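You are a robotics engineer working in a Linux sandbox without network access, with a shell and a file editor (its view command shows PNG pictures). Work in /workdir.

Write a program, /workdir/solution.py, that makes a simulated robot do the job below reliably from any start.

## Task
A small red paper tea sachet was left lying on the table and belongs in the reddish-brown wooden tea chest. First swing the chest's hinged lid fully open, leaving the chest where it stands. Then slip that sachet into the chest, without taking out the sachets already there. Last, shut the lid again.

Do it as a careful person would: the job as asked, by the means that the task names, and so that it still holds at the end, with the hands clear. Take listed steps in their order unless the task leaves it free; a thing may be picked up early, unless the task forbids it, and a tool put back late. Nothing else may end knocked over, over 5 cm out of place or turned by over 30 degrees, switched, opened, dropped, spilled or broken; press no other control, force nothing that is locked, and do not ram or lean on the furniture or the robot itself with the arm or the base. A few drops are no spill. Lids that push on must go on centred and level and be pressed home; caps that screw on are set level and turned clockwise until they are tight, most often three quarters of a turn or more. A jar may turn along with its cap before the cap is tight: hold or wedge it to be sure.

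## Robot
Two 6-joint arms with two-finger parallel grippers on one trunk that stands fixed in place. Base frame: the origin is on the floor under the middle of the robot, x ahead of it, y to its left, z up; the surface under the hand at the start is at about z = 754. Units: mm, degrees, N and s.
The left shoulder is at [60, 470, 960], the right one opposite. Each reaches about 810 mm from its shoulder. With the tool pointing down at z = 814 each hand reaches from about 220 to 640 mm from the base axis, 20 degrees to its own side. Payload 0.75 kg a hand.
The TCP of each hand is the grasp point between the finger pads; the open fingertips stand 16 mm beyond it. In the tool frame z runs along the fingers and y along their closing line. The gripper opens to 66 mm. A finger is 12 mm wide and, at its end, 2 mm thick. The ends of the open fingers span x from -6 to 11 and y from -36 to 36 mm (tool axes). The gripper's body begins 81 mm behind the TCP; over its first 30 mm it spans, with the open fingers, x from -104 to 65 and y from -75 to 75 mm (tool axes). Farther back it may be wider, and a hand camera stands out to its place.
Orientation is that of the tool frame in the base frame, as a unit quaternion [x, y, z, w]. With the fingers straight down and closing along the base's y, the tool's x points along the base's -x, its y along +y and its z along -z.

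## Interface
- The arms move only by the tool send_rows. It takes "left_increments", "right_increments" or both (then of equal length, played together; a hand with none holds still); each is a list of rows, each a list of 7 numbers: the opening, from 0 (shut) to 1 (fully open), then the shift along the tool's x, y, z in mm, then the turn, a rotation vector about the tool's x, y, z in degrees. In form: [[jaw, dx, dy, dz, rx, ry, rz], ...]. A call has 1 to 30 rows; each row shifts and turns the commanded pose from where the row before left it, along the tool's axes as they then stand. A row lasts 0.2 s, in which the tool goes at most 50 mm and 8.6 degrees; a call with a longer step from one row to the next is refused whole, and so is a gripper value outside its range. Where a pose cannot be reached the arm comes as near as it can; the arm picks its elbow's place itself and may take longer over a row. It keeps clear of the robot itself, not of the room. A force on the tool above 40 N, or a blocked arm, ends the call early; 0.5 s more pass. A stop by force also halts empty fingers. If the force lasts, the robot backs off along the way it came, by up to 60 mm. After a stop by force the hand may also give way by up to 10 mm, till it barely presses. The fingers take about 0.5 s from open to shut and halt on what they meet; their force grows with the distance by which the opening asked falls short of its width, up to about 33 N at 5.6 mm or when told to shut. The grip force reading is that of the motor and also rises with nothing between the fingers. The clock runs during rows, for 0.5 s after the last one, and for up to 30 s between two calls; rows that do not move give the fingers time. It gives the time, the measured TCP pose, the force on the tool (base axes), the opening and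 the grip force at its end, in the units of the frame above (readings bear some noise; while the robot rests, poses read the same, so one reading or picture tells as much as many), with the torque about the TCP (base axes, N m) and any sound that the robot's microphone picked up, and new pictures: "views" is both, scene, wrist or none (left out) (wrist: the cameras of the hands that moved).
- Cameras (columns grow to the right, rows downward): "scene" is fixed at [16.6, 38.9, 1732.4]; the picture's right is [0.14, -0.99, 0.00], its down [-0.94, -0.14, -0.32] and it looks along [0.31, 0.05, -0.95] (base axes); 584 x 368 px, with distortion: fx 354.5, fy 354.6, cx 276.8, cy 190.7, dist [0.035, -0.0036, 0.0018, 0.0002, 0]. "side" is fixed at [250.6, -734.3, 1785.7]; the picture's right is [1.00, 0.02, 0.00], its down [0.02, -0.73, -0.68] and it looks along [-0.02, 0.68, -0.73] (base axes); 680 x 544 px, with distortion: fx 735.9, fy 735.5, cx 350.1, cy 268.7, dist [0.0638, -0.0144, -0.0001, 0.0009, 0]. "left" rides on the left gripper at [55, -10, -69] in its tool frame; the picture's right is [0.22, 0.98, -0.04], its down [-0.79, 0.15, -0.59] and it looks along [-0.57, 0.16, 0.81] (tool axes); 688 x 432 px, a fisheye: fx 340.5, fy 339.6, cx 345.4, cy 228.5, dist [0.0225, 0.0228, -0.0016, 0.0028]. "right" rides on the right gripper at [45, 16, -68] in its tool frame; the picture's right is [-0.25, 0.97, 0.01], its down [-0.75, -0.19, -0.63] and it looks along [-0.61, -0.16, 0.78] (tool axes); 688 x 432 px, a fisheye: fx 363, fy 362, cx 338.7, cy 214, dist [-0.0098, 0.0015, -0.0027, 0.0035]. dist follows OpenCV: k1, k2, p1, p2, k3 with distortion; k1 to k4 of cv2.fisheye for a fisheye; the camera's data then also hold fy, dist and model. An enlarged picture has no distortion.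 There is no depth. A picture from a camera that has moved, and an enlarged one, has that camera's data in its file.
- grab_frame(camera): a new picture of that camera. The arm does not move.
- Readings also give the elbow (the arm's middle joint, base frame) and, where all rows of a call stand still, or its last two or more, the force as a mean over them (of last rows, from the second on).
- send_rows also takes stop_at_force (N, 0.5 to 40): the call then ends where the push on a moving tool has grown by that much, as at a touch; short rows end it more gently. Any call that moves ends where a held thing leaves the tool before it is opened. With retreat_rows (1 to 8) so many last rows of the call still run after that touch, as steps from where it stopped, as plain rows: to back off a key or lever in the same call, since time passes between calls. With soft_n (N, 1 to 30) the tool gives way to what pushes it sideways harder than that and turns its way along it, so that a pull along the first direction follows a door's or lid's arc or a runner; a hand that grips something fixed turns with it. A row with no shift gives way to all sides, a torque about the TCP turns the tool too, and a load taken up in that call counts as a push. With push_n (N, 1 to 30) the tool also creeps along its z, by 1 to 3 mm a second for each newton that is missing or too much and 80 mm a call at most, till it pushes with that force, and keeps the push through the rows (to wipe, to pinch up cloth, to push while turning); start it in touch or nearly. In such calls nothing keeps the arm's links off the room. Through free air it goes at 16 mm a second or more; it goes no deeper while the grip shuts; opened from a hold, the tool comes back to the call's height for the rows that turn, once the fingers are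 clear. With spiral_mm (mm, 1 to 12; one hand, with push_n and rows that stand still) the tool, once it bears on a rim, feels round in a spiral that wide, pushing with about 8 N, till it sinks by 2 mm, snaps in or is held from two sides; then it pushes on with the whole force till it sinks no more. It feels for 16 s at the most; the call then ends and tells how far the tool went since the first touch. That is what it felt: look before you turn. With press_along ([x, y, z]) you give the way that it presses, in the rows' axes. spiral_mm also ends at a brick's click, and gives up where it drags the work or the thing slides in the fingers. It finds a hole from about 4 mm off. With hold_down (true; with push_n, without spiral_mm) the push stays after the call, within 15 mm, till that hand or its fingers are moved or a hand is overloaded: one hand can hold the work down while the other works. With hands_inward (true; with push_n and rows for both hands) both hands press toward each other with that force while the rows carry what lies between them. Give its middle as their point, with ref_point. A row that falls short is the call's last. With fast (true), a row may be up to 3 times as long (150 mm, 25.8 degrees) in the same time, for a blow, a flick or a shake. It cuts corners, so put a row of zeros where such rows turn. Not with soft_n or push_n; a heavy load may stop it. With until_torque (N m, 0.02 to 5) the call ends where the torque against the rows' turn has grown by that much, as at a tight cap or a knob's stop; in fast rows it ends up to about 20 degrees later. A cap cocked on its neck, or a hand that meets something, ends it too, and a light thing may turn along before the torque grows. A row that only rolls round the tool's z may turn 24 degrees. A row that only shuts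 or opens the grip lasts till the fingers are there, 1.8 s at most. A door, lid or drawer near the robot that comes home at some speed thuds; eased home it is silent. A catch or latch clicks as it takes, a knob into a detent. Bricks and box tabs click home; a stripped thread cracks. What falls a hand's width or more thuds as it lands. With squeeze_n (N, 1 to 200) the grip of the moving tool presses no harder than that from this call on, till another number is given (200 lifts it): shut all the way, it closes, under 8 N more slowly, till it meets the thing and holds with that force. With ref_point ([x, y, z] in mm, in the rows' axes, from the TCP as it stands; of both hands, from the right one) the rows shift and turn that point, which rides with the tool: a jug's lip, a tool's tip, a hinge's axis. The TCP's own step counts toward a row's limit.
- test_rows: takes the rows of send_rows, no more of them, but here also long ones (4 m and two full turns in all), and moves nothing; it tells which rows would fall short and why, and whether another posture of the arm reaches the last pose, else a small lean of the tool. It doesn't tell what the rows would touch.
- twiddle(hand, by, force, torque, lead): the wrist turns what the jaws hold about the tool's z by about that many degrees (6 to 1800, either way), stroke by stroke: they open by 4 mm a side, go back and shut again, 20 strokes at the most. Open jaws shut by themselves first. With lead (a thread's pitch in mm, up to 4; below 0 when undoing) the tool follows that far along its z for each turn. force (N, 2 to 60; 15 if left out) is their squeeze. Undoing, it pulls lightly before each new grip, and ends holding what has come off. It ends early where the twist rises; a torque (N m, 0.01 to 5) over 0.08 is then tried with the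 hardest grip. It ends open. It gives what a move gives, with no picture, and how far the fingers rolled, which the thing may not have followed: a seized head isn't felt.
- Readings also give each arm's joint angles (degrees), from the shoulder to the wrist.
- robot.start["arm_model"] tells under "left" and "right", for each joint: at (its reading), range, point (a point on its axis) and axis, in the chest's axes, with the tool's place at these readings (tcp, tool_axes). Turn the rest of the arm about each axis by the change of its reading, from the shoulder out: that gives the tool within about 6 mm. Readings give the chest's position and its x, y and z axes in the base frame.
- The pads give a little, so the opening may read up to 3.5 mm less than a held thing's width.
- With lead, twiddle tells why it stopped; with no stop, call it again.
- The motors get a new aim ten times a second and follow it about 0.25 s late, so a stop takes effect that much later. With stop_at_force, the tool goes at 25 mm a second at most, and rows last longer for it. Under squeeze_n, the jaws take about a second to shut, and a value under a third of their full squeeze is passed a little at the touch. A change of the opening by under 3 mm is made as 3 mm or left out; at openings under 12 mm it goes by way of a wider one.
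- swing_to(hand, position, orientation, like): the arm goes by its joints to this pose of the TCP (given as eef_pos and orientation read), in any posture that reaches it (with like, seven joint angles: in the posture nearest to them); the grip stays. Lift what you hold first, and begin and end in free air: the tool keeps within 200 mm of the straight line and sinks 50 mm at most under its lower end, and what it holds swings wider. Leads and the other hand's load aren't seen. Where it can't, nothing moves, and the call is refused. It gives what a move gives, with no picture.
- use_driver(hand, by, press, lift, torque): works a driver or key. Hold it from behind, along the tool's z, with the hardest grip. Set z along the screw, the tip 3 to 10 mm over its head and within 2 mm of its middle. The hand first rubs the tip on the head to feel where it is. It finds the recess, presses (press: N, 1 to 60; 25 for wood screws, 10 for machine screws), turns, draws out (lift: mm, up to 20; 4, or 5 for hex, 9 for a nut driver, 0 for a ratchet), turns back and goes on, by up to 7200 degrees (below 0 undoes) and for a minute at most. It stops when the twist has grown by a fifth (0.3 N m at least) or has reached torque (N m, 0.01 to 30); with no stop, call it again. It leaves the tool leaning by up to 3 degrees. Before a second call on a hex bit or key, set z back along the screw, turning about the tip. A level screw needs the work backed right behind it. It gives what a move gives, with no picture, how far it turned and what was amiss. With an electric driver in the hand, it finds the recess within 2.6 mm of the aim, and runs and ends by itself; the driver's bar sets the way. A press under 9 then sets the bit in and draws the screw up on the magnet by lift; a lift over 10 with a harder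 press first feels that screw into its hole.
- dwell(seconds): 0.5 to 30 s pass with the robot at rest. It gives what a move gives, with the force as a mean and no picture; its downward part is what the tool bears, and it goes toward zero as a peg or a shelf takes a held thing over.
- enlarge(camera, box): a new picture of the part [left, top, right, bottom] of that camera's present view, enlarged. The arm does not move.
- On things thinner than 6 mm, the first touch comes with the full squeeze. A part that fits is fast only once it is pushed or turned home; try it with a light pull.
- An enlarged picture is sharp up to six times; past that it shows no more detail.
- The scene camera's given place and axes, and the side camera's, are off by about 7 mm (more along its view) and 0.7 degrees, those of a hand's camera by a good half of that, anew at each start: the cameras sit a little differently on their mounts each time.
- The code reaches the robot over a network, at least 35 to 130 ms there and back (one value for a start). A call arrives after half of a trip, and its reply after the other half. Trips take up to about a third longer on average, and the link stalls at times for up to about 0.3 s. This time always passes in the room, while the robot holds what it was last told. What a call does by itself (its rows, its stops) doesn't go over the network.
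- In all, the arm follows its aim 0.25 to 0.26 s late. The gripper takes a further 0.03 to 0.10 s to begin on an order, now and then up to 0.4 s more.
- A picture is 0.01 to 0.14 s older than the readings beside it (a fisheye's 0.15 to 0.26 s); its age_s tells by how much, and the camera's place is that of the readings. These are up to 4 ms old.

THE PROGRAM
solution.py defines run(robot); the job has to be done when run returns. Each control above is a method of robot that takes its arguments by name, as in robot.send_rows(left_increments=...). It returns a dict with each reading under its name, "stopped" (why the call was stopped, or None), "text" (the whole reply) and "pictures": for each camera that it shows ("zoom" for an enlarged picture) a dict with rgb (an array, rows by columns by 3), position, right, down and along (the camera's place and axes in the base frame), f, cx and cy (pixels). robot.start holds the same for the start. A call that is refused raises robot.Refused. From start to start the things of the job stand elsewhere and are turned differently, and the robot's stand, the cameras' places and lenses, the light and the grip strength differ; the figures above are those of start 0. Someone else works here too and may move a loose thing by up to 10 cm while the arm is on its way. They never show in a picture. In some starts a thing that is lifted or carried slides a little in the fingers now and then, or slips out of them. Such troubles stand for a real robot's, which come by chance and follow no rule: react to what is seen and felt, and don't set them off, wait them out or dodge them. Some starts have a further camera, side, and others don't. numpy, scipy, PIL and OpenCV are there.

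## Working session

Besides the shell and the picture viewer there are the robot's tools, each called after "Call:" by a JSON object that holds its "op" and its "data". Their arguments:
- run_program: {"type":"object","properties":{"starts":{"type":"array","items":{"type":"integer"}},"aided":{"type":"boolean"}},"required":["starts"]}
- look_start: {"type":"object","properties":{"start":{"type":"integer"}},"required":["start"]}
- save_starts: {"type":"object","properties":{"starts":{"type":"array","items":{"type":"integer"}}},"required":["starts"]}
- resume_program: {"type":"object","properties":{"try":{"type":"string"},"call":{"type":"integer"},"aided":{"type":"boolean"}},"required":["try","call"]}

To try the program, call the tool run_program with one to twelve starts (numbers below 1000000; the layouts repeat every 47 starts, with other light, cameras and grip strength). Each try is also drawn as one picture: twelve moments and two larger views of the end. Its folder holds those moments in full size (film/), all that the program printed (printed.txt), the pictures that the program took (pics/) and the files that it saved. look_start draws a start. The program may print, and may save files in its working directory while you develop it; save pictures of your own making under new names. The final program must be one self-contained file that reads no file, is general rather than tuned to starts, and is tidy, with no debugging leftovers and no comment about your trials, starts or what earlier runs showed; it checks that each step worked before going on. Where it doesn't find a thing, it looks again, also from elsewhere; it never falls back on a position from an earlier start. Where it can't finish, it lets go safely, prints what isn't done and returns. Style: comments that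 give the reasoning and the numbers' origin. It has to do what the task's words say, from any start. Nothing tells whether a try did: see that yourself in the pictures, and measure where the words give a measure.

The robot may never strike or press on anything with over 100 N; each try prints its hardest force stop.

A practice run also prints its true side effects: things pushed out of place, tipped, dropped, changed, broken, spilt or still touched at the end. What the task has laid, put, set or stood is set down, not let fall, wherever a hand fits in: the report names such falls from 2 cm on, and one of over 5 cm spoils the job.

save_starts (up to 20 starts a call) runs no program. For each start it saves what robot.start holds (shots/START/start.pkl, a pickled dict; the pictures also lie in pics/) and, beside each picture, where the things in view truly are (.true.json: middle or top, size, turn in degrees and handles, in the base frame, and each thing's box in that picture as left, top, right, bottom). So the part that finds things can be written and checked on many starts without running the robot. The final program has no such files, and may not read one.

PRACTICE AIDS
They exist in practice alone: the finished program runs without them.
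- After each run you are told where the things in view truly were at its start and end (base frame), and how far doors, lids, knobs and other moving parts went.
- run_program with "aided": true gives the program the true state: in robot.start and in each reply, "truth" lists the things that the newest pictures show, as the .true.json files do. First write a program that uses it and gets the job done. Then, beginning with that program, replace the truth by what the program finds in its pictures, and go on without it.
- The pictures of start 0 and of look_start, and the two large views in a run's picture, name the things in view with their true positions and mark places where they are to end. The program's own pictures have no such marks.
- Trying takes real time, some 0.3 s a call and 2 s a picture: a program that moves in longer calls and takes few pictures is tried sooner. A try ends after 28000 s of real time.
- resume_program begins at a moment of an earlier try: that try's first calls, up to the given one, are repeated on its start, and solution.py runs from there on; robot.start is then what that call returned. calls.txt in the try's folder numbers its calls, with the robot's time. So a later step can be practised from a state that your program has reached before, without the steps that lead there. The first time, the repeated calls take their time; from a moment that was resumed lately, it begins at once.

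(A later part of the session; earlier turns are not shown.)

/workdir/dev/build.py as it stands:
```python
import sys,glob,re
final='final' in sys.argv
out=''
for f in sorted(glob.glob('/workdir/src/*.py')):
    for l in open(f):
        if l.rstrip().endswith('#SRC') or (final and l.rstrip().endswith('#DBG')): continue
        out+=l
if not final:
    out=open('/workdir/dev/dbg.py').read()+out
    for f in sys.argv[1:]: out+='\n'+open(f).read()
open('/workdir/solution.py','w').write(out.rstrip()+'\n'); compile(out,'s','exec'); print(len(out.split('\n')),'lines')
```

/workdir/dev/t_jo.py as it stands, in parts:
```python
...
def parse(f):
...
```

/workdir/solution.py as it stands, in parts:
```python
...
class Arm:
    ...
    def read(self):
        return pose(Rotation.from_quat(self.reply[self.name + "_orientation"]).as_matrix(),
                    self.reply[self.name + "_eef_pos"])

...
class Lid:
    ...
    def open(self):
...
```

```bash
cd /workdir && dev/sm 034; grep -h -A4 resync runs/034*/log.txt | sed -e 's/  */ /g' | cut -c1-130; for s in 26 17 73 64 59 55; do echo == $s; awk '/plan push_shut/{f=1} f' runs/034_start$s/log.txt | grep "op 0.0" | sed -e 's/  */ /g' -e 's/op.*//' ; done
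```

```text
17: SC2 <0> k g14 <47> <75> <92> SC92 SC92 pick:l20 !!the sachet is no longer where it was!! SC92 pick:l18 a-0.2 H92 H83 H75 H81 low17 SC92 in34/1 SC92 <92> k g11 STOP(stopped in row 10 (left hand): the held thing left the ) <45> <0> SC4 | sh 0.67 0.03 l.82 r.86 t 203 [-4. 11. 0. 1.7] lid -0.0 sachet [427.0, 118.0, 774.0] 88.0 34 58.0
26: SC2 <0> k g11 <48> STOP(row 3: the arm can't take that pose from this posture; short by 21.0) !!straight!! <77> <92> SC92 SC91 pick:l9 !!the sachet is no longer where it was!! SC91 pick:l22 a0.3 H92 H77 H77 H65 low11 SC91 in24/1 SC92 <92> k g11 <44> <0> SC2 | sh 0.6 0.0 l.86 r.77 r.73 r.81 t 206 [2. -5. 0. 0.] lid -0.0 sachet [475.0, 45.0, 774.0] 71.0 35 57.0
55: SC4(0.65) SC3(0.27) SC23(0.38) <12> k g13 <48> <78> <92> SC91 SC91 pick:l23 a0.1 H94 H84 H82 H88 low16 SC91 in38/2 SC91 <92> k g14 <48> <0> SC1 | sh 0.6 0.92 l.81 r.79 r.77 r.8 t 181 [-4. -7. 0. 0.6] lid -0.0 sachet [439.0, 211.0, 768.0] -91.0 35 58.0
59: SC19 <17> k g13 <46> <77> <92> SC92 SC92 pick:r17 a-0.0 H86 H78 H80 H51 low12 SC92 in27/2 SC92 <92> STOP(row 8: the arm can't take that pose from this posture; short by 11.0) !!straight!! k g11 <44> <0> SC1 | sh 0.6 0.92 l.85 r.84 t 192 [3. -6. 0. -1.1] lid -0.0 sachet [530.0, -71.0, 787.0] -99.0 36 65.0
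64: SC0 <0> k g11 <49> <78> <92> SC93 SC93 pick:l16 a0.2 H87 H80 H82 H65 low15 SC93 in17/1 SC93 <92> k g10 STOP(stopped in row 10 (left hand): the held thing left the ) <50> <0> SC0 | sh 0.64 0.87 l.87 r.83 t 188 [-4. 8. 0. 4.] lid -0.0 sachet [430.0, 112.0, 774.0] 90.0 34 58.0
73: SC0 <0> k g13 <45> <77> <92> STOP(row 5: the arm can't take that pose from this posture; short by 30.0) SC92 SC92 pick:l9 a0.1 H80 H84 H84 H67 low11 SC92 in26/2 SC92 <92> k g11 <50> STOP(row 4: the arm can't take that pose from this posture; short by 8.0) <0> SC2 | sh 0.63 0.86 l.87 r.73 r.74 r.81 t 214 [-9. 8. 0. 4.7] lid -0.0 sachet [471.0, 47.0, 774.0] -104.0 35 57.0
 resync 174.0 [0. 0.1 0.1] None
 grip 175.6 45 {} 45.3 0.1
 move l 176.6 [408.1 213.7 944.6] err [ 0.4 0.5 -3.3] [-0.1 0.5 0.2] F [10.0, -9.5, -6.2] op 45.3 q [ 51. 6. 128. -97. 41. 129.]
 move l 178.8 [ 319.9 220.9 1006.3] err [-0.4 -0. 0.6] [ 0.2 -0.3 0.2] F [-8.2, 8.5, -6.5] op 66.0 q [ 46. -4. 107. -10. 68. 49.]
 [fit26]
--
 resync 35.1 [-0.7 1.2 -0.3] None
 move r 35.1 [421.5 -24.6 884. ] err [-121.5 -148.9 129.4] [ 0.2 1.5 -0.2] F [3.2, 2.4, 3.7] op 45.1 q [ 51. -21. 141. 21. 2. -22.
SETBACK straight
 swing r 36.9 [421.5 -24.6 884. ] [ -3.8 -8.2 -15. ] [ 50. 28. 110. -2. -16. 1.] None
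 camera right [-4.6 -0. 2.4 0.1 -0.6 -0.4] 0.77
--
 resync 148.4 [ 0. 0.2 -1.6] None
 move l 148.4 [597.4 95.8 938.6] err [-65.4 -4.3 37.4] [-5. 26.5 -3.3] F [-0.6, 0.0, 3.2] op 45.1 q [ 41. 23. 95. -77. 8. 83.]
SETBACK straight
 swing l 150.5 [597.4 95.8 938.6] [ 5.3 -1. -10. ] [ 33. 40. 92. -9. -36. 7.] None
 [fit21]
--
 resync 158.9 [0. 0. 0.2] None
 grip 160.3 45 {} 44.6 0.1
 move l 161.3 [433.6 210.5 958.8] err [ 0.1 0.5 -4.9] [0. 0.5 0.3] F [11.0, -8.3, -5.9] op 45.0 q [ 49. 7. 128. -104. 40. 134.]
 move l 163.5 [ 338.5 224.7 1012.6] err [0.3 1. 0.9] [-0. -0.4 0.1] F [-9.7, 8.1, -5.9] op 65.7 q [ 46. -6. 108. -12. 66. 48.]
 [fit23]
--
 resync 79.8 [ 0. 0. -0.1] None
 move r 79.8 [ 270.7 -214.2 1040. ] err [ 19.4 17.1 -19.9] [ 1.5 0.8 -0.3] F [0.0, 1.3, 2.7] op 0.0 q [ 51. -28. 144. -26. 1. 22.]
 swing r 82.5 [ 270. -450. 1080.] [ 3.2 -2.4 -8.4] [ 6. -28. 114. -1. 93. 5.] None
 let go
 TRUTH chest moved [ 0. -2. 0. 0.5] lid 92.0 sachet [355.0, -1.0, 750.0] 88.0 0 57.0
--
 resync 195.6 [-1. -0.6 -1.1] None
 move r 195.6 [ 269.3 -218.4 1040. ] err [ 29.1 30.9 -23.4] [ 0.5 0.7 -0.1] F [-0.9, -1.8, 2.0] op 0.0 q [ 51. -24. 142. -15. -0. 
 swing r 198.3 [ 270. -450. 1080.] [ 3.6 -0.3 -7.7] [ 6. -28. 114. -1. 93. 5.] None
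 let go
 TRUTH chest moved [-9. 8. 0. 4.7] lid 50.0 sachet [471.0, 48.0, 774.0] -104.0 35 57.0
== 26
 move l 199.2 [482. 114.4 840.6] err [ 2.1 -2.6 6.5] [ 0. -0.8 0.5] F [-0.1, -1.2, 12.0] 
 move l 200.0 [481. 114.7 836.3] err [ 3.8 -3.7 10.7] [ 0.2 -1.2 0.3] F [3.0, -4.3, 14.9] 
 move l 201.1 [484.8 111.1 887. ] err [-1.1 0.8 -3.1] [0.2 0.3 0.1] F [-1.1, 0.5, -9.1] 
== 17
 move l 195.1 [412.5 185.9 841.6] err [2.9 0.1 6. ] [ 0.4 -0.7 -0.1] F [0.8, -0.2, 14.0] 
 move l 195.9 [411.5 186. 837.3] err [ 4.3 -0.1 10.2] [ 0.4 -1. -0.2] F [-0.1, 1.0, 18.2] 
 move l 197.1 [415.8 185.9 887.5] err [-0.4 -1.4 -1.1] [-0. 0.2 0.3] F [-0.4, 0.1, -9.1] 
== 73
 move l 205.3 [484.4 108.5 839.7] err [ 1.7 -1.1 3.5] [-0.1 -0.6 0.5] F [2.0, -4.4, 10.7] 
 move l 206.2 [483.4 108.8 835.5] err [ 3. -2. 7.4] [ 0.1 -1. 0.2] F [0.3, -2.6, 14.5] 
 move l 207.5 [486.4 106.8 882.9] err [-0.6 -0.7 -3.9] [-0.1 0.1 -0. ] F [-0.1, 1.5, -9.6] 
== 64
 move l 180.4 [433.5 188.4 843.6] err [ 2.1 -0.7 6.6] [ 0.3 -0.8 -0. ] F [0.2, -0.7, 15.4] 
 move l 181.2 [432.4 188.5 839.1] err [ 3.6 -1.2 11. ] [ 0.4 -1. -0. ] F [-0.6, 1.7, 18.8] 
 move l 182.4 [436. 187.2 890.2] err [ 0.6 -1.2 -0.3] [-0.1 0.2 -0. ] F [0.7, 1.2, -10.0] 
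== 59
 move l 184.0 [526.7 82.7 847.8] err [ 2.3 -2.2 10.4] [ 0.1 -1.4 -0.1] F [2.6, -1.6, 10.7] 
 move l 184.8 [525.4 82.9 843. ] err [ 3.9 -2.2 15. ] [ 0.1 -2.1 -0.1] F [4.7, -3.9, 12.9] 
 move l 186.2 [529.3 80.7 898.1] err [-1.8 0.3 -6.8] [0.3 1. 0.5] F [10.6, -11.8, -9.6] 
== 55
 move l 173.9 [433.3 299.1 840.6] err [ 2.3 -1.9 7.7] [ 0.6 -1.1 -0. ] F [-1.7, 2.4, 15.0] 
 move l 174.6 [432.2 299.1 836.3] err [ 4.8 -2.7 11.6] [ 0.9 -1.5 -0.1] F [-3.1, 4.2, 19.6] 
 move l 175.8 [437. 296.4 887.9] err [-0.9 -0.8 -1.7] [-0.3 0.1 0.3] F [0.4, 2.0, -9.6] 
```

```bash
cd /workdir && rm -rf old/src_034 && cp -r src old/src_034 && python3 dev/build.py final && awk 'length>110{print FILENAME": "FNR}' solution.py; grep -n -i "dbg\|log(\|tell(\|truth\|show(\|keep(\|FORCE\b" solution.py | grep -v "np.log" ; python3 -m pyflakes solution.py 2>&1 | head; sed -n 1,175p solution.py
```

```text
1508 lines
644:        The last 20 mm of reach are left out: there friction alone reads as a 40 N force."""
954:    # The hinge is about as stiff as the chest's grip on the table. Past this angle the force on
1061:            # push_n, whose force reading holds as much friction.
python3.13: No module named pyflakes
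"""Opens the tea chest, stands the stray red sachet in a free compartment, and shuts the lid.

Chest and sachet are found by fitting wire models to the edges in a fixed camera's picture. The
arms' readings are off by more than the knob is wide, so before each contact the same models are
fitted in the hand camera's picture, which tells where the hand really is against the thing.

1. The lid is lifted halfway by its knob, then pushed to its stop while the other hand holds the
   chest down.
2. The sachet is slid clear if a hand would not fit round it, taken across its width, and let go
   low in the compartment.
3. The lid is pulled halfway down by its knob and eased shut from above.

Each step is checked in new pictures. After a setback (a thing moved, a miss, a slip) the hands
withdraw, and the step is planned anew from what is then seen.
"""

from collections import Counter
from contextlib import contextmanager, suppress
from functools import lru_cache
from itertools import product

import cv2
import numpy as np
from scipy.spatial import cKDTree
from scipy.spatial.transform import Rotation

# ------------------------------------------------------------------ geometry
# Poses are 4 x 4 matrices; lengths are in mm and angles in degrees.

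UP = np.array([0.0, 0.0, 1.0])


def unit(v):
    v = np.asarray(v, float)
    return v / (np.linalg.norm(v, axis=-1, keepdims=True) + 1e-12)


def rot(axis, degrees):
    c, s = np.cos(np.radians(degrees)), np.sin(np.radians(degrees))
    return np.array({"x": [[1, 0, 0], [0, c, -s], [0, s, c]],
                     "y": [[c, 0, s], [0, 1, 0], [-s, 0, c]],
                     "z": [[c, -s, 0], [s, c, 0], [0, 0, 1]]}[axis])


def from_rotvec(degrees):
    return cv2.Rodrigues(np.radians(np.asarray(degrees, float)))[0]


def to_rotvec(R):
    return Rotation.from_matrix(R).as_rotvec(degrees=True)


def pose(R=np.eye(3), position=(0, 0, 0)):
    T = np.eye(4)
    T[:3, :3], T[:3, 3] = R, position
    return T


def inverse(T):
    return pose(T[:3, :3].T, -T[:3, :3].T @ T[:3, 3])


def apply(T, points):
    return np.asarray(points, float) @ T[:3, :3].T + T[:3, 3]


def shifted(T, by):
    return pose(T[:3, :3], T[:3, 3] + by)


def nudged(T, change):
    """T shifted by change[:3] and turned about its origin by change[3:6]."""
    return pose(from_rotvec(change[3:6]) @ T[:3, :3], T[:3, 3] + change[:3])


def nudge(A, B):
    """The change that takes A to B."""
    return np.r_[B[:3, 3] - A[:3, 3], to_rotvec(B[:3, :3] @ A[:3, :3].T)]


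def heading(v):
    return np.degrees(np.arctan2(v[1], v[0]))


def wrap(degrees, period=360):
    return (degrees + period / 2) % period - period / 2


def poses_between(A, B, step, turn=6.0):
    """Evenly spaced poses from A (left out) to B."""
    change = nudge(A, B)
    n = max(1, int(np.ceil(max(np.linalg.norm(change[:3]) / step, np.linalg.norm(change[3:]) / turn))))
    return [nudged(A, change * i / n) for i in range(1, n + 1)]


# ------------------------------------------------------------------ pictures

class View:
    """A picture with its lens and its camera's pose."""

    def __init__(self, picture):
        self.rgb = np.asarray(picture["rgb"], np.float32)
        self.size = np.array(self.rgb.shape[1::-1])
        axes = np.column_stack([picture[k] for k in ("right", "down", "along")])
        self.pose = pose(Rotation.from_matrix(axes).as_matrix(), picture["position"])
        self.f = np.array([picture["f"], picture.get("fy", picture["f"])])
        self.centre = np.array([picture["cx"], picture["cy"]])
        self.fisheye = picture.get("model") == "fisheye"
        self.dist = np.r_[picture.get("dist", []), np.zeros(5)][:5]

    def lens(self, points):
        """Pixels of points given in the camera's frame."""
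        xy, z, k = points[..., :2], points[..., 2:], self.dist
        if self.fisheye:
            t = np.arctan2(np.linalg.norm(xy, axis=-1, keepdims=True), z)
            t2 = np.minimum(t * t, 2.0)     # the polynomial only holds within the picture
            xy = unit(xy) * t * (1 + t2 * (k[0] + t2 * (k[1] + t2 * (k[2] + t2 * k[3]))))
        else:
            xy = xy / np.maximum(z, 1.0)
            if k.any():
                x, y = xy[..., :1], xy[..., 1:]
                r2 = np.minimum(x * x + y * y, 2.0)
                xy = (xy * (1 + r2 * (k[0] + r2 * (k[1] + r2 * k[4])) + 2 * (k[2] * y + k[3] * x))
                      + r2 * k[[3, 2]])
        return xy * self.f + self.centre

    def project(self, points):
        """Pixels of points given in the base frame."""
        return self.lens(apply(inverse(self.pose), points))

    def shows(self, pixels, margin=2):
        return np.all((pixels >= margin) & (pixels <= self.size - 1 - margin), axis=-1)


def sample(image, pixels):
    """The image's values at pixels (rows x columns x 2), interpolated."""
    return cv2.remap(image, pixels.astype(np.float32), None, cv2.INTER_LINEAR,
                     borderMode=cv2.BORDER_REPLICATE)


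# -------------------------------------------------------------- edge fitting
# Everything is located by laying a wire model over a picture. A model is a function
# from its parameters to "ticks" in the camera's frame: an array N x 2 x 3 that holds
# points on the edges, each with a second point 1 mm further along its edge.

def ticks(a, b, spacing):
    a, b = np.asarray(a, float), np.asarray(b, float)
    n = max(2, int(round(np.linalg.norm(b - a) / spacing)))
    points = a + (b - a) * ((np.arange(n) + 0.5) / n)[:, None]
    return np.stack([points, points + unit(b - a)], axis=1)


class Edges:
    """The edges of one picture, and the fitting of a model to them."""

    def __init__(self, view, image=None, faint=2.0):
        """Without an image, all colour edges count. With one (a single channel), only those
        that have the higher value to the right of the tick. faint: half-weight gradient."""
        self.view, self.faint, self.signed = view, faint, image is not None
        if image is None:
            image = 100 * np.log(view.rgb + 30)     # edges in shade then count like lit ones
        image = cv2.GaussianBlur(image.astype(np.float32), (0, 0), 1.0)
        self.gx, self.gy = (cv2.Sobel(image, cv2.CV_32F, *d, scale=1 / 8) for d in ((1, 0), (0, 1)))
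        self.hidden = np.zeros(view.rgb.shape[:2], np.float32)

    def _across(self, model, x, reach):
        """Pixels and normals of the ticks, and the edges found across each of them."""
        ends = self.view.lens(model(x))
        at, along = ends[:, 0], unit(ends[:, 1] - ends[:, 0])
        normal = along[:, ::-1] * [-1, 1]
        steps = np.arange(-reach - 1, reach + 2)
        pixels = at[:, None] + steps[:, None] * normal[:, None]
        gx, gy = (np.atleast_3d(sample(g, pixels)) for g in (self.gx, self.gy))
        nx, ny = normal[:, :1, None], normal[:, 1:, None]
        rise = gx * nx + gy * ny
```

```bash
cd /workdir && python3 - <<'E'
import ast,re,collections,builtins,symtable
s=open('solution.py').read(); t=ast.parse(s)
words=collections.Counter(re.findall(r'[A-Za-z_]\w*',s))
for n in ast.walk(t):
    if isinstance(n,(ast.FunctionDef,ast.ClassDef)) and words[n.name]<2: print('unused def',n.name)
    if isinstance(n,ast.FunctionDef):
        st={x.id for x in ast.walk(n) if isinstance(x,ast.Name) and isinstance(x.ctx,ast.Store)}
        ld={x.id for x in ast.walk(n) if isinstance(x,ast.Name) and isinstance(x.ctx,ast.Load)}
        if st-ld-{'_'}: print('unused var',n.name,st-ld)
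at={x.attr for x in ast.walk(t) if isinstance(x,ast.Attribute) and isinstance(x.ctx,ast.Store)}-{x.attr for x in ast.walk(t) if isinstance(x,ast.Attribute) and isinstance(x.ctx,ast.Load)}; print('attrs',at)
g={}; exec(compile(s,'s','exec'),g)
def walk(tb):
    for y in tb.get_symbols():
        if y.is_global() and y.is_referenced() and y.get_name() not in g and not hasattr(builtins,y.get_name()): print('undefined',y.get_name(),tb.get_name())
    for c in tb.get_children(): walk(c)
walk(symtable.symtable(s,'s','exec'))
E
sed -n '/def push_open/,/def push_shut/p' solution.py
```

```text
attrs set()
    def push_open(self):
        """Pushes the half-open lid from inside. The first push ends well short of the stop and
        shows how far the lid trails the hand, so that the second does not shove the chest."""
        arm, chest = self.arm, self.place.chest
        start = chest.angle

        def touch(angle, y, turn, pitch):
            R = downward(chest.yaw + turn, np.interp(angle, (self.HALF_OPEN, Chest.OPEN), (55, pitch)))
            depth = np.interp(angle, (self.HALF_OPEN, 70), (30, 22))
            return self.touching(angle, False, depth, y * arm.side, R)

        def way(*choice):
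            poses = [touch(angle, *choice) for angle in (start - 10, 70, 100)]
            return drawn_back(poses[0], 60), *poses

        # Pushing on the helper's half of the lid turns the chest less.
        choices = product(range(-40, 81, 30), range(-60, 61, 15), (25, 40, 55, 70))
        choice = self.place.best_way(arm, choices, way,
                                     lambda y, turn, pitch: y / 20 + abs(turn) / 30 + pitch / 20, 0)
        goal, errors = 78 if start < 70 else Chest.OPEN, arm.errors
        for _ in range(4):
            before = chest.angle
            arm.errors = errors     # the pushes must be alike for the lag to carry over
            poses = [touch(angle, *choice) for angle in np.r_[np.arange(before - 10, goal, 4), goal]]
            arm.move(drawn_back(poses[0], 60), jaw=0)
            arm.move(*poses)
            arm.move(touch(goal - 15, *choice), drawn_back(touch(goal - 15, *choice), 40))
            self.survey(before, goal)
            stuck = chest.angle < before + 1
            if chest.angle > Chest.OPEN - (5 if stuck else 0.5):
                return
            if stuck:
                break
            goal += min(Chest.OPEN + 2 - chest.angle, 24 if goal < Chest.OPEN else 2.5)
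        raise Setback("the lid did not go fully open")

    def push_shut(self):
```

Call:
{"op": "run_program", "data": {"starts": [1001,1002,1003,1004,1005,1006,1007,1008,1009,1010,1011,1012]}}

```text
start 1001: the program ran to its end; ended at 206 s after 143 calls; force stops 0; side effects: none; picture: runs/035_start1001/film.png
truly, at the start (base frame, mm): tea chest lid middle [463.0, 73.0, 849.0], turned to 17.3 degrees (shut 0.0, open 92.0); tea sachet middle [323.0, -34.0, 754.0], turned -3.0 degrees; tea sachet middle [384.0, 177.0, 789.0], turned -83.0 degrees; tea sachet middle [394.0, 102.0, 789.0], turned -83.0 degrees; tea sachet middle [404.0, 28.0, 789.0], turned -83.0 degrees; tea chest middle [452.0, 72.0, 775.0], turned -83.0 degrees; fork middle [333.0, -299.0, 757.0], turned -67.0 degrees; napkin middle [218.0, -334.0, 752.0], its own corners [[273.0, -243.0, 752.0], [272.0, -244.0, 753.0], [252.0, -432.0, 753.0], [254.0, -431.0, 752.0]], 52% lying open
truly, at the end (base frame, mm): tea chest lid middle [455.0, 70.0, 826.0], turned to -0.0 degrees (shut 0.0, open 92.0); tea sachet middle [427.0, -47.0, 780.0], turned -83.0 degrees; napkin middle [218.0, -334.0, 752.0], its own corners [[273.0, -243.0, 752.0], [272.0, -244.0, 753.0], [252.0, -432.0, 753.0], [254.0, -431.0, 752.0]], 52% lying open; fork middle [333.0, -299.0, 757.0], turned -67.0 degrees; bread plate middle [507.0, -386.0, 762.0], turned 83.0 degrees
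truly, parts that move: tea chest lid turns from 0 (shut) to 92 (open) degrees: 17.3 at the start, -0 to 92 on the way, -0 at the end
Done: the sachet is in the chest and the lid is shut.

start 1002: the program ran to its end; ended at 181 s after 129 calls; force stops 0; side effects: none; picture: runs/035_start1002/film.png
truly, at the start (base frame, mm): tea chest lid middle [484.0, 74.0, 847.0], turned to 13.4 degrees (shut 0.0, open 92.0); tea sachet middle [232.0, -26.0, 758.0], turned 62.0 degrees; tea sachet middle [419.0, 183.0, 793.0], turned -88.0 degrees; tea sachet middle [425.0, 184.0, 793.0], turned -88.0 degrees; tea sachet middle [431.0, 183.0, 793.0], turned -88.0 degrees; tea sachet middle [422.0, 108.0, 793.0], turned -88.0 degrees; tea sachet middle [437.0, 183.0, 793.0], turned -88.0 degrees; tea sachet middle [443.0, 185.0, 793.0], turned -88.0 degrees; tea sachet middle [449.0, 184.0, 793.0], turned -88.0 degrees; tea sachet middle [424.0, 35.0, 793.0], turned -88.0 degrees; tea chest middle [475.0, 74.0, 779.0], turned -88.0 degrees; napkin middle [251.0, -348.0, 756.0], its own corners [[303.0, -254.0, 756.0], [302.0, -255.0, 757.0], [289.0, -444.0, 757.0], [291.0, -443.0, 756.0]], 52% lying open; fork middle [370.0, -368.0, 762.0], turned -104.0 degrees
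truly, at the end (base frame, mm): tea chest lid middle [481.0, 65.0, 829.0], turned to -0.0 degrees (shut 0.0, open 92.0); tea sachet middle [439.0, -50.0, 783.0], turned 90.0 degrees; fork middle [370.0, -368.0, 762.0], turned -104.0 degrees; napkin middle [251.0, -348.0, 756.0], its own corners [[303.0, -254.0, 756.0], [302.0, -255.0, 757.0], [289.0, -444.0, 757.0], [291.0, -443.0, 756.0]], 52% lying open; bread plate middle [534.0, -407.0, 766.0], turned 80.0 degrees; tea sachet middle [427.0, 176.0, 793.0], turned -90.0 degrees; tea sachet middle [433.0, 177.0, 793.0], turned -90.0 degrees; tea sachet middle [439.0, 176.0, 793.0], turned -90.0 degrees; tea sachet middle [445.0, 175.0, 793.0], turned -90.0 degrees; tea sachet middle [451.0, 177.0, 793.0], turned -90.0 degrees; tea sachet middle [458.0, 176.0, 793.0], turned -90.0 degrees
truly, parts that move: tea chest lid turns from 0 (shut) to 92 (open) degrees: 13.4 at the start, -0 to 92 on the way, -0 at the end
Done: the sachet is in the chest and the lid is shut.

start 1003: the program ran to its end; ended at 210 s after 146 calls; force stops 2, the hardest at 40 N; side effects: tea chest was pushed out of place; picture: runs/035_start1003/film.png
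truly, at the start (base frame, mm): tea chest lid middle [461.0, 176.0, 824.0], turned to 8.4 degrees (shut 0.0, open 92.0); tea sachet middle [331.0, -122.0, 746.0], turned 57.0 degrees; tea sachet middle [398.0, 163.0, 779.0], turned -45.0 degrees; tea sachet middle [348.0, 213.0, 779.0], turned -45.0 degrees; tea chest middle [458.0, 173.0, 765.0], turned -45.0 degrees
truly, at the end (base frame, mm): tea chest lid middle [420.0, 130.0, 813.0], turned to -0.0 degrees (shut 0.0, open 92.0); tea sachet middle [464.0, 26.0, 770.0], turned 133.0 degrees
truly, parts that move: tea chest lid turns from 0 (shut) to 92 (open) degrees: 8.4 at the start, -0 to 92 on the way, -0 at the end
Setback while trying to put the sachet into the chest: stopped in row 5 (right hand): the force on the tool passed its limit at 40 N (the readings are from after the stop); the commanded pose is now the measured one
The right hand could not withdraw: stopped in row 5 (right hand): the force on the tool passed its limit at 40 N (the readings are from after the stop); the commanded pose is now the measured one
Done: the sachet is in the chest and the lid is shut.

start 1004: the program ran to its end; ended at 217 s after 158 calls; force stops 0; side effects: none; picture: runs/035_start1004/film.png
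truly, at the start (base frame, mm): tea chest lid middle [474.0, 217.0, 817.0], turned to -0.0 degrees (shut 0.0, open 92.0); tea sachet middle [253.0, 76.0, 750.0], turned 56.0 degrees; fork middle [373.0, -314.0, 754.0], turned -82.0 degrees; napkin middle [241.0, -316.0, 748.0], its own corners [[295.0, -224.0, 748.0], [294.0, -225.0, 749.0], [276.0, -413.0, 749.0], [278.0, -413.0, 748.0]], 52% lying open; bread plate middle [536.0, -290.0, 758.0], turned 63.0 degrees; teaspoon middle [654.0, -355.0, 751.0], turned -85.0 degrees; tea chest middle [474.0, 217.0, 769.0], turned -93.0 degrees
truly, at the end (base frame, mm): tea chest lid middle [478.0, 217.0, 817.0], turned to -0.0 degrees (shut 0.0, open 92.0); tea sachet middle [435.0, 111.0, 774.0], turned 89.0 degrees; napkin middle [241.0, -316.0, 748.0], its own corners [[295.0, -224.0, 748.0], [294.0, -225.0, 749.0], [276.0, -413.0, 749.0], [278.0, -413.0, 748.0]], 52% lying open; fork middle [373.0, -314.0, 754.0], turned -82.0 degrees; bread plate middle [536.0, -290.0, 758.0], turned 63.0 degrees; tea chest middle [478.0, 217.0, 769.0], turned -91.0 degrees
truly, parts that move: tea chest lid turns from 0 (shut) to 92 (open) degrees: -0 at the start, -0 to 92 on the way, -0 at the end
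Setback while trying to put the sachet into the chest: the sachet is no longer where it was
Done: the sachet is in the chest and the lid is shut.

start 1005: the program ran to its end; ended at 201 s after 144 calls; force stops 0; side effects: none; picture: runs/035_start1005/film.png
truly, at the start (base frame, mm): tea chest lid middle [462.0, 86.0, 847.0], turned to 9.7 degrees (shut 0.0, open 92.0); tea sachet middle [300.0, 11.0, 759.0], turned 145.0 degrees; tea sachet middle [386.0, 192.0, 795.0], turned -82.0 degrees; tea sachet middle [397.0, 115.0, 795.0], turned -82.0 degrees; tea sachet middle [407.0, 40.0, 795.0], turned -82.0 degrees; tea chest middle [456.0, 85.0, 781.0], turned -82.0 degrees; napkin middle [198.0, -346.0, 757.0], its own corners [[255.0, -257.0, 757.0], [255.0, -258.0, 758.0], [230.0, -445.0, 758.0], [232.0, -444.0, 757.0]], 52% lying open
truly, at the end (base frame, mm): tea chest lid middle [465.0, 90.0, 833.0], turned to -0.0 degrees (shut 0.0, open 92.0); tea sachet middle [435.0, -29.0, 786.0], turned 97.0 degrees; fork middle [311.0, -362.0, 763.0], turned -105.0 degrees; napkin middle [198.0, -346.0, 757.0], its own corners [[255.0, -257.0, 757.0], [255.0, -258.0, 758.0], [230.0, -445.0, 758.0], [232.0, -444.0, 757.0]], 52% lying open; bread plate middle [497.0, -334.0, 767.0], turned 145.0 degrees
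truly, parts that move: tea chest lid turns from 0 (shut) to 92 (open) degrees: 9.7 at the start, -0 to 92 on the way, -0 at the end
Setback while trying to put the sachet into the chest: the sachet is no longer where it was
Done: the sachet is in the chest and the lid is shut.

start 1006: the program ran to its end; ended at 191 s after 130 calls; force stops 0; side effects: none; picture: runs/035_start1006/film.png
truly, at the start (base frame, mm): tea chest lid middle [562.0, 80.0, 826.0], turned to -0.0 degrees (shut 0.0, open 92.0); tea sachet middle [438.0, -73.0, 753.0], turned 89.0 degrees; napkin middle [307.0, -289.0, 751.0], its own corners [[357.0, -195.0, 751.0], [356.0, -196.0, 752.0], [347.0, -385.0, 752.0], [349.0, -384.0, 751.0]], 52% lying open; fork middle [432.0, -316.0, 757.0], turned -52.0 degrees
truly, at the end (base frame, mm): tea chest lid middle [566.0, 76.0, 826.0], turned to -0.0 degrees (shut 0.0, open 92.0); tea sachet middle [548.0, -42.0, 779.0], turned -78.0 degrees; napkin middle [307.0, -289.0, 751.0], its own corners [[357.0, -195.0, 751.0], [356.0, -196.0, 752.0], [347.0, -385.0, 752.0], [349.0, -384.0, 751.0]], 52% lying open; fork middle [432.0, -316.0, 757.0], turned -52.0 degrees
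truly, parts that move: tea chest lid turns from 0 (shut) to 92 (open) degrees: -0 at the start, -0 to 92 on the way, -0 at the end
Done: the sachet is in the chest and the lid is shut.

start 1007: the program ran to its end; ended at 218 s after 147 calls; force stops 0; side effects: none; picture: runs/035_start1007/film.png
truly, at the start (base frame, mm): tea chest lid middle [466.0, 135.0, 821.0], turned to -0.0 degrees (shut 0.0, open 92.0); tea sachet middle [301.0, 66.0, 753.0], turned -58.0 degrees; tea chest middle [466.0, 135.0, 773.0], turned -88.0 degrees
truly, at the end (base frame, mm): tea chest lid middle [469.0, 135.0, 821.0], turned to -0.0 degrees (shut 0.0, open 92.0); tea sachet middle [432.0, 26.0, 778.0], turned -89.0 degrees; napkin middle [207.0, -357.0, 751.0], its own corners [[265.0, -268.0, 751.0], [264.0, -269.0, 752.0], [238.0, -456.0, 752.0], [240.0, -456.0, 751.0]], 52% lying open; fork middle [379.0, -328.0, 757.0], turned -107.0 degrees; bread plate middle [492.0, -422.0, 761.0], turned 102.0 degrees
truly, parts that move: tea chest lid turns from 0 (shut) to 92 (open) degrees: -0 at the start, -0 to 92 on the way, -0 at the end
Setback while trying to open the lid: stopped in row 3 (left hand): the held thing left the tool; the commanded pose is now the measured one
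Done: the sachet is in the chest and the lid is shut.

start 1008: the program ran to its end; ended at 197 s after 140 calls; force stops 0; side effects: none; picture: runs/035_start1008/film.png
truly, at the start (base frame, mm): tea chest lid middle [589.0, 38.0, 851.0], turned to 15.1 degrees (shut 0.0, open 92.0); tea sachet middle [398.0, -81.0, 760.0], turned -139.0 degrees; tea chest top [580.0, 34.0, 763.0], turned -65.0 degrees; tea sachet middle [485.0, 112.0, 795.0], turned -65.0 degrees; tea sachet middle [517.0, 44.0, 795.0], turned -65.0 degrees; tea sachet middle [548.0, -22.0, 795.0], turned -65.0 degrees
truly, at the end (base frame, mm): tea chest lid middle [579.0, 33.0, 831.0], turned to -0.0 degrees (shut 0.0, open 92.0); tea sachet middle [591.0, -86.0, 786.0], turned -64.0 degrees; napkin middle [412.0, -439.0, 758.0], its own corners [[450.0, -340.0, 758.0], [450.0, -341.0, 759.0], [463.0, -529.0, 759.0], [465.0, -529.0, 758.0]], 52% lying open
truly, parts that move: tea chest lid turns from 0 (shut) to 92 (open) degrees: 15.1 at the start, -0 to 92 on the way, -0 at the end
Done: the sachet is in the chest and the lid is shut.

start 1009: the program ran to its end; ended at 202 s after 143 calls; force stops 0; side effects: none; picture: runs/035_start1009/film.png
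truly, at the start (base frame, mm): tea chest lid middle [536.0, 131.0, 831.0], turned to 11.9 degrees (shut 0.0, open 92.0); tea sachet middle [287.0, -41.0, 748.0], turned 90.0 degrees; tea sachet middle [454.0, 221.0, 781.0], turned -76.0 degrees; tea sachet middle [471.0, 151.0, 781.0], turned -76.0 degrees; tea sachet middle [488.0, 83.0, 781.0], turned -76.0 degrees; tea chest middle [529.0, 129.0, 767.0], turned -76.0 degrees; napkin middle [277.0, -299.0, 746.0], its own corners [[333.0, -209.0, 746.0], [332.0, -210.0, 747.0], [309.0, -397.0, 747.0], [312.0, -397.0, 746.0]], 52% lying open; fork middle [432.0, -274.0, 751.0], turned -105.0 degrees
truly, at the end (base frame, mm): tea chest lid middle [526.0, 126.0, 816.0], turned to -0.0 degrees (shut 0.0, open 92.0); tea sachet middle [515.0, 10.0, 773.0], turned 104.0 degrees; napkin middle [277.0, -299.0, 746.0], its own corners [[333.0, -209.0, 746.0], [332.0, -210.0, 747.0], [309.0, -397.0, 747.0], [312.0, -397.0, 746.0]], 52% lying open; fork middle [432.0, -274.0, 751.0], turned -105.0 degrees
truly, parts that move: tea chest lid turns from 0 (shut) to 92 (open) degrees: 11.9 at the start, -0 to 92 on the way, -0 at the end
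Setback while trying to put the sachet into the chest: the sachet is no longer where it was
Done: the sachet is in the chest and the lid is shut.

start 1010: the program ran to its end; ended at 204 s after 143 calls; force stops 0; side effects: none; picture: runs/035_start1010/film.png
truly, at the start (base frame, mm): tea chest lid middle [465.0, 155.0, 814.0], turned to -0.0 degrees (shut 0.0, open 92.0); tea sachet middle [233.0, 44.0, 743.0], turned 18.0 degrees; tea chest middle [465.0, 155.0, 763.0], turned -79.0 degrees
truly, at the end (base frame, mm): tea chest lid middle [463.0, 155.0, 814.0], turned to -0.0 degrees (shut 0.0, open 92.0); tea sachet middle [442.0, 35.0, 769.0], turned 100.0 degrees; napkin middle [269.0, -329.0, 741.0], its own corners [[315.0, -233.0, 741.0], [314.0, -234.0, 742.0], [313.0, -423.0, 742.0], [315.0, -422.0, 741.0]], 52% lying open; fork middle [350.0, -330.0, 747.0], turned -88.0 degrees; bread plate middle [485.0, -355.0, 751.0], turned 67.0 degrees
truly, parts that move: tea chest lid turns from 0 (shut) to 92 (open) degrees: -0 at the start, -0 to 92 on the way, -0 at the end
Done: the sachet is in the chest and the lid is shut.

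start 1011: the program ran to its end; ended at 196 s after 144 calls; force stops 0; side effects: none; picture: runs/035_start1011/film.png
truly, at the start (base frame, mm): tea chest lid middle [480.0, 213.0, 827.0], turned to -0.0 degrees (shut 0.0, open 92.0); tea sachet middle [332.0, 14.0, 758.0], turned 148.0 degrees; napkin middle [292.0, -267.0, 756.0], its own corners [[338.0, -172.0, 756.0], [337.0, -173.0, 757.0], [335.0, -361.0, 757.0], [337.0, -361.0, 756.0]], 52% lying open; tea chest middle [480.0, 213.0, 778.0], turned -70.0 degrees; fork middle [413.0, -250.0, 762.0], turned -100.0 degrees; bread plate middle [544.0, -215.0, 766.0], turned 70.0 degrees
truly, at the end (base frame, mm): tea chest lid middle [484.0, 208.0, 827.0], turned to -0.0 degrees (shut 0.0, open 92.0); tea sachet middle [481.0, 93.0, 783.0], turned -71.0 degrees; napkin middle [292.0, -267.0, 756.0], its own corners [[338.0, -172.0, 756.0], [337.0, -173.0, 757.0], [335.0, -361.0, 757.0], [337.0, -361.0, 756.0]], 52% lying open; fork middle [413.0, -250.0, 762.0], turned -100.0 degrees; tea chest middle [484.0, 208.0, 778.0], turned -71.0 degrees
truly, parts that move: tea chest lid turns from 0 (shut) to 92 (open) degrees: -0 at the start, -0 to 92 on the way, -0 at the end
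Setback while trying to put the sachet into the chest: the sachet is no longer where it was
Done: the sachet is in the chest and the lid is shut.

start 1012: the program ran to its end; ended at 204 s after 144 calls; force stops 0; side effects: none; picture: runs/035_start1012/film.png
truly, at the start (base frame, mm): tea chest lid middle [545.0, 142.0, 818.0], turned to -0.0 degrees (shut 0.0, open 92.0); tea sachet middle [384.0, -7.0, 750.0], turned -63.0 degrees; tea chest middle [545.0, 142.0, 770.0], turned -115.0 degrees; napkin middle [287.0, -336.0, 748.0], its own corners [[343.0, -246.0, 748.0], [342.0, -247.0, 749.0], [320.0, -434.0, 749.0], [322.0, -434.0, 748.0]], 52% lying open; fork middle [392.0, -315.0, 754.0], turned -114.0 degrees
truly, at the end (base frame, mm): tea chest lid middle [544.0, 139.0, 818.0], turned to -0.0 degrees (shut 0.0, open 92.0); tea sachet middle [463.0, 57.0, 775.0], turned 65.0 degrees; napkin middle [287.0, -336.0, 748.0], its own corners [[343.0, -246.0, 748.0], [342.0, -247.0, 749.0], [320.0, -434.0, 749.0], [322.0, -434.0, 748.0]], 52% lying open; fork middle [392.0, -315.0, 754.0], turned -114.0 degrees; bread plate middle [506.0, -334.0, 758.0], turned 145.0 degrees
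truly, parts that move: tea chest lid turns from 0 (shut) to 92 (open) degrees: -0 at the start, -0 to 92 on the way, -0 at the end
Done: the sachet is in the chest and the lid is shut.
```

```bash
cd /workdir; ls runs/035_start1003; cat runs/035_start1003/printed.txt; cat runs/035_start1003/calls.txt | cut -c1-260 | tail -90
```

```text
calls.txt
film
film.png
pics
printed.txt
solution.py
Setback while trying to put the sachet into the chest: stopped in row 5 (right hand): the force on the tool passed its limit at 40 N (the readings are from after the stop); the commanded pose is now the measured one
The right hand could not withdraw: stopped in row 5 (right hand): the force on the tool passed its limit at 40 N (the readings are from after the stop); the commanded pose is now the measured one
Done: the sachet is in the chest and the lid is shut.
57 78.3 s swing_to
58 80.3 s send_rows
59 81.5 s dwell
60 81.8 s grab_frame
61 83.1 s send_rows
62 84.2 s dwell
63 84.2 s grab_frame
64 85.9 s send_rows
65 86.7 s send_rows
66 88.8 s send_rows
67 89.8 s send_rows
68 91.8 s send_rows
69 94.4 s swing_to
70 94.4 s grab_frame
71 94.8 s enlarge
72 96.8 s swing_to
73 98.7 s send_rows
74 99.8 s dwell
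75 99.9 s grab_frame
76 101.3 s send_rows
77 102.4 s dwell
78 102.4 s grab_frame
79 104.0 s send_rows
80 106.8 s send_rows
81 108.2 s send_rows
82 110.0 s send_rows
83 111.2 s send_rows
84 112.2 s dwell
85 112.3 s grab_frame
86 118.4 s send_rows
87 119.5 s dwell
88 119.5 s grab_frame
89 122.9 s send_rows
90 124.0 s dwell
91 124.1 s grab_frame
92 126.9 s send_rows
93 128.0 s dwell
94 128.1 s grab_frame
95 134.3 s send_rows
96 135.9 s send_rows
97 136.7 s swing_to
98 138.2 s send_rows
99 139.0 s swing_to
100 141.0 s send_rows
101 142.9 s swing_to
102 142.9 s grab_frame
103 143.2 s enlarge
104 144.3 s enlarge
105 145.3 s grab_frame
106 145.5 s enlarge
107 148.4 s swing_to
108 149.2 s send_rows
109 150.3 s dwell
110 150.3 s grab_frame
111 153.6 s swing_to
112 155.6 s send_rows
113 156.7 s dwell
114 156.8 s grab_frame
115 159.0 s send_rows
116 160.1 s dwell
117 160.2 s grab_frame
118 163.1 s send_rows
119 164.7 s send_rows
120 167.3 s send_rows
121 168.4 s dwell
122 168.5 s grab_frame
123 170.6 s send_rows
124 171.7 s dwell
125 171.7 s grab_frame
126 173.3 s send_rows
127 175.7 s send_rows
128 178.3 s send_rows
129 179.7 s send_rows
130 180.7 s send_rows
131 183.3 s send_rows
132 184.3 s dwell
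133 184.4 s grab_frame
134 189.7 s send_rows
135 190.7 s send_rows
136 192.6 s swing_to
137 199.0 s send_rows
138 199.9 s send_rows
139 201.1 s send_rows
140 202.5 s send_rows
141 203.5 s dwell
142 203.8 s grab_frame
143 207.2 s send_rows
144 209.3 s swing_to
145 209.3 s grab_frame
146 209.6 s enlarge
```

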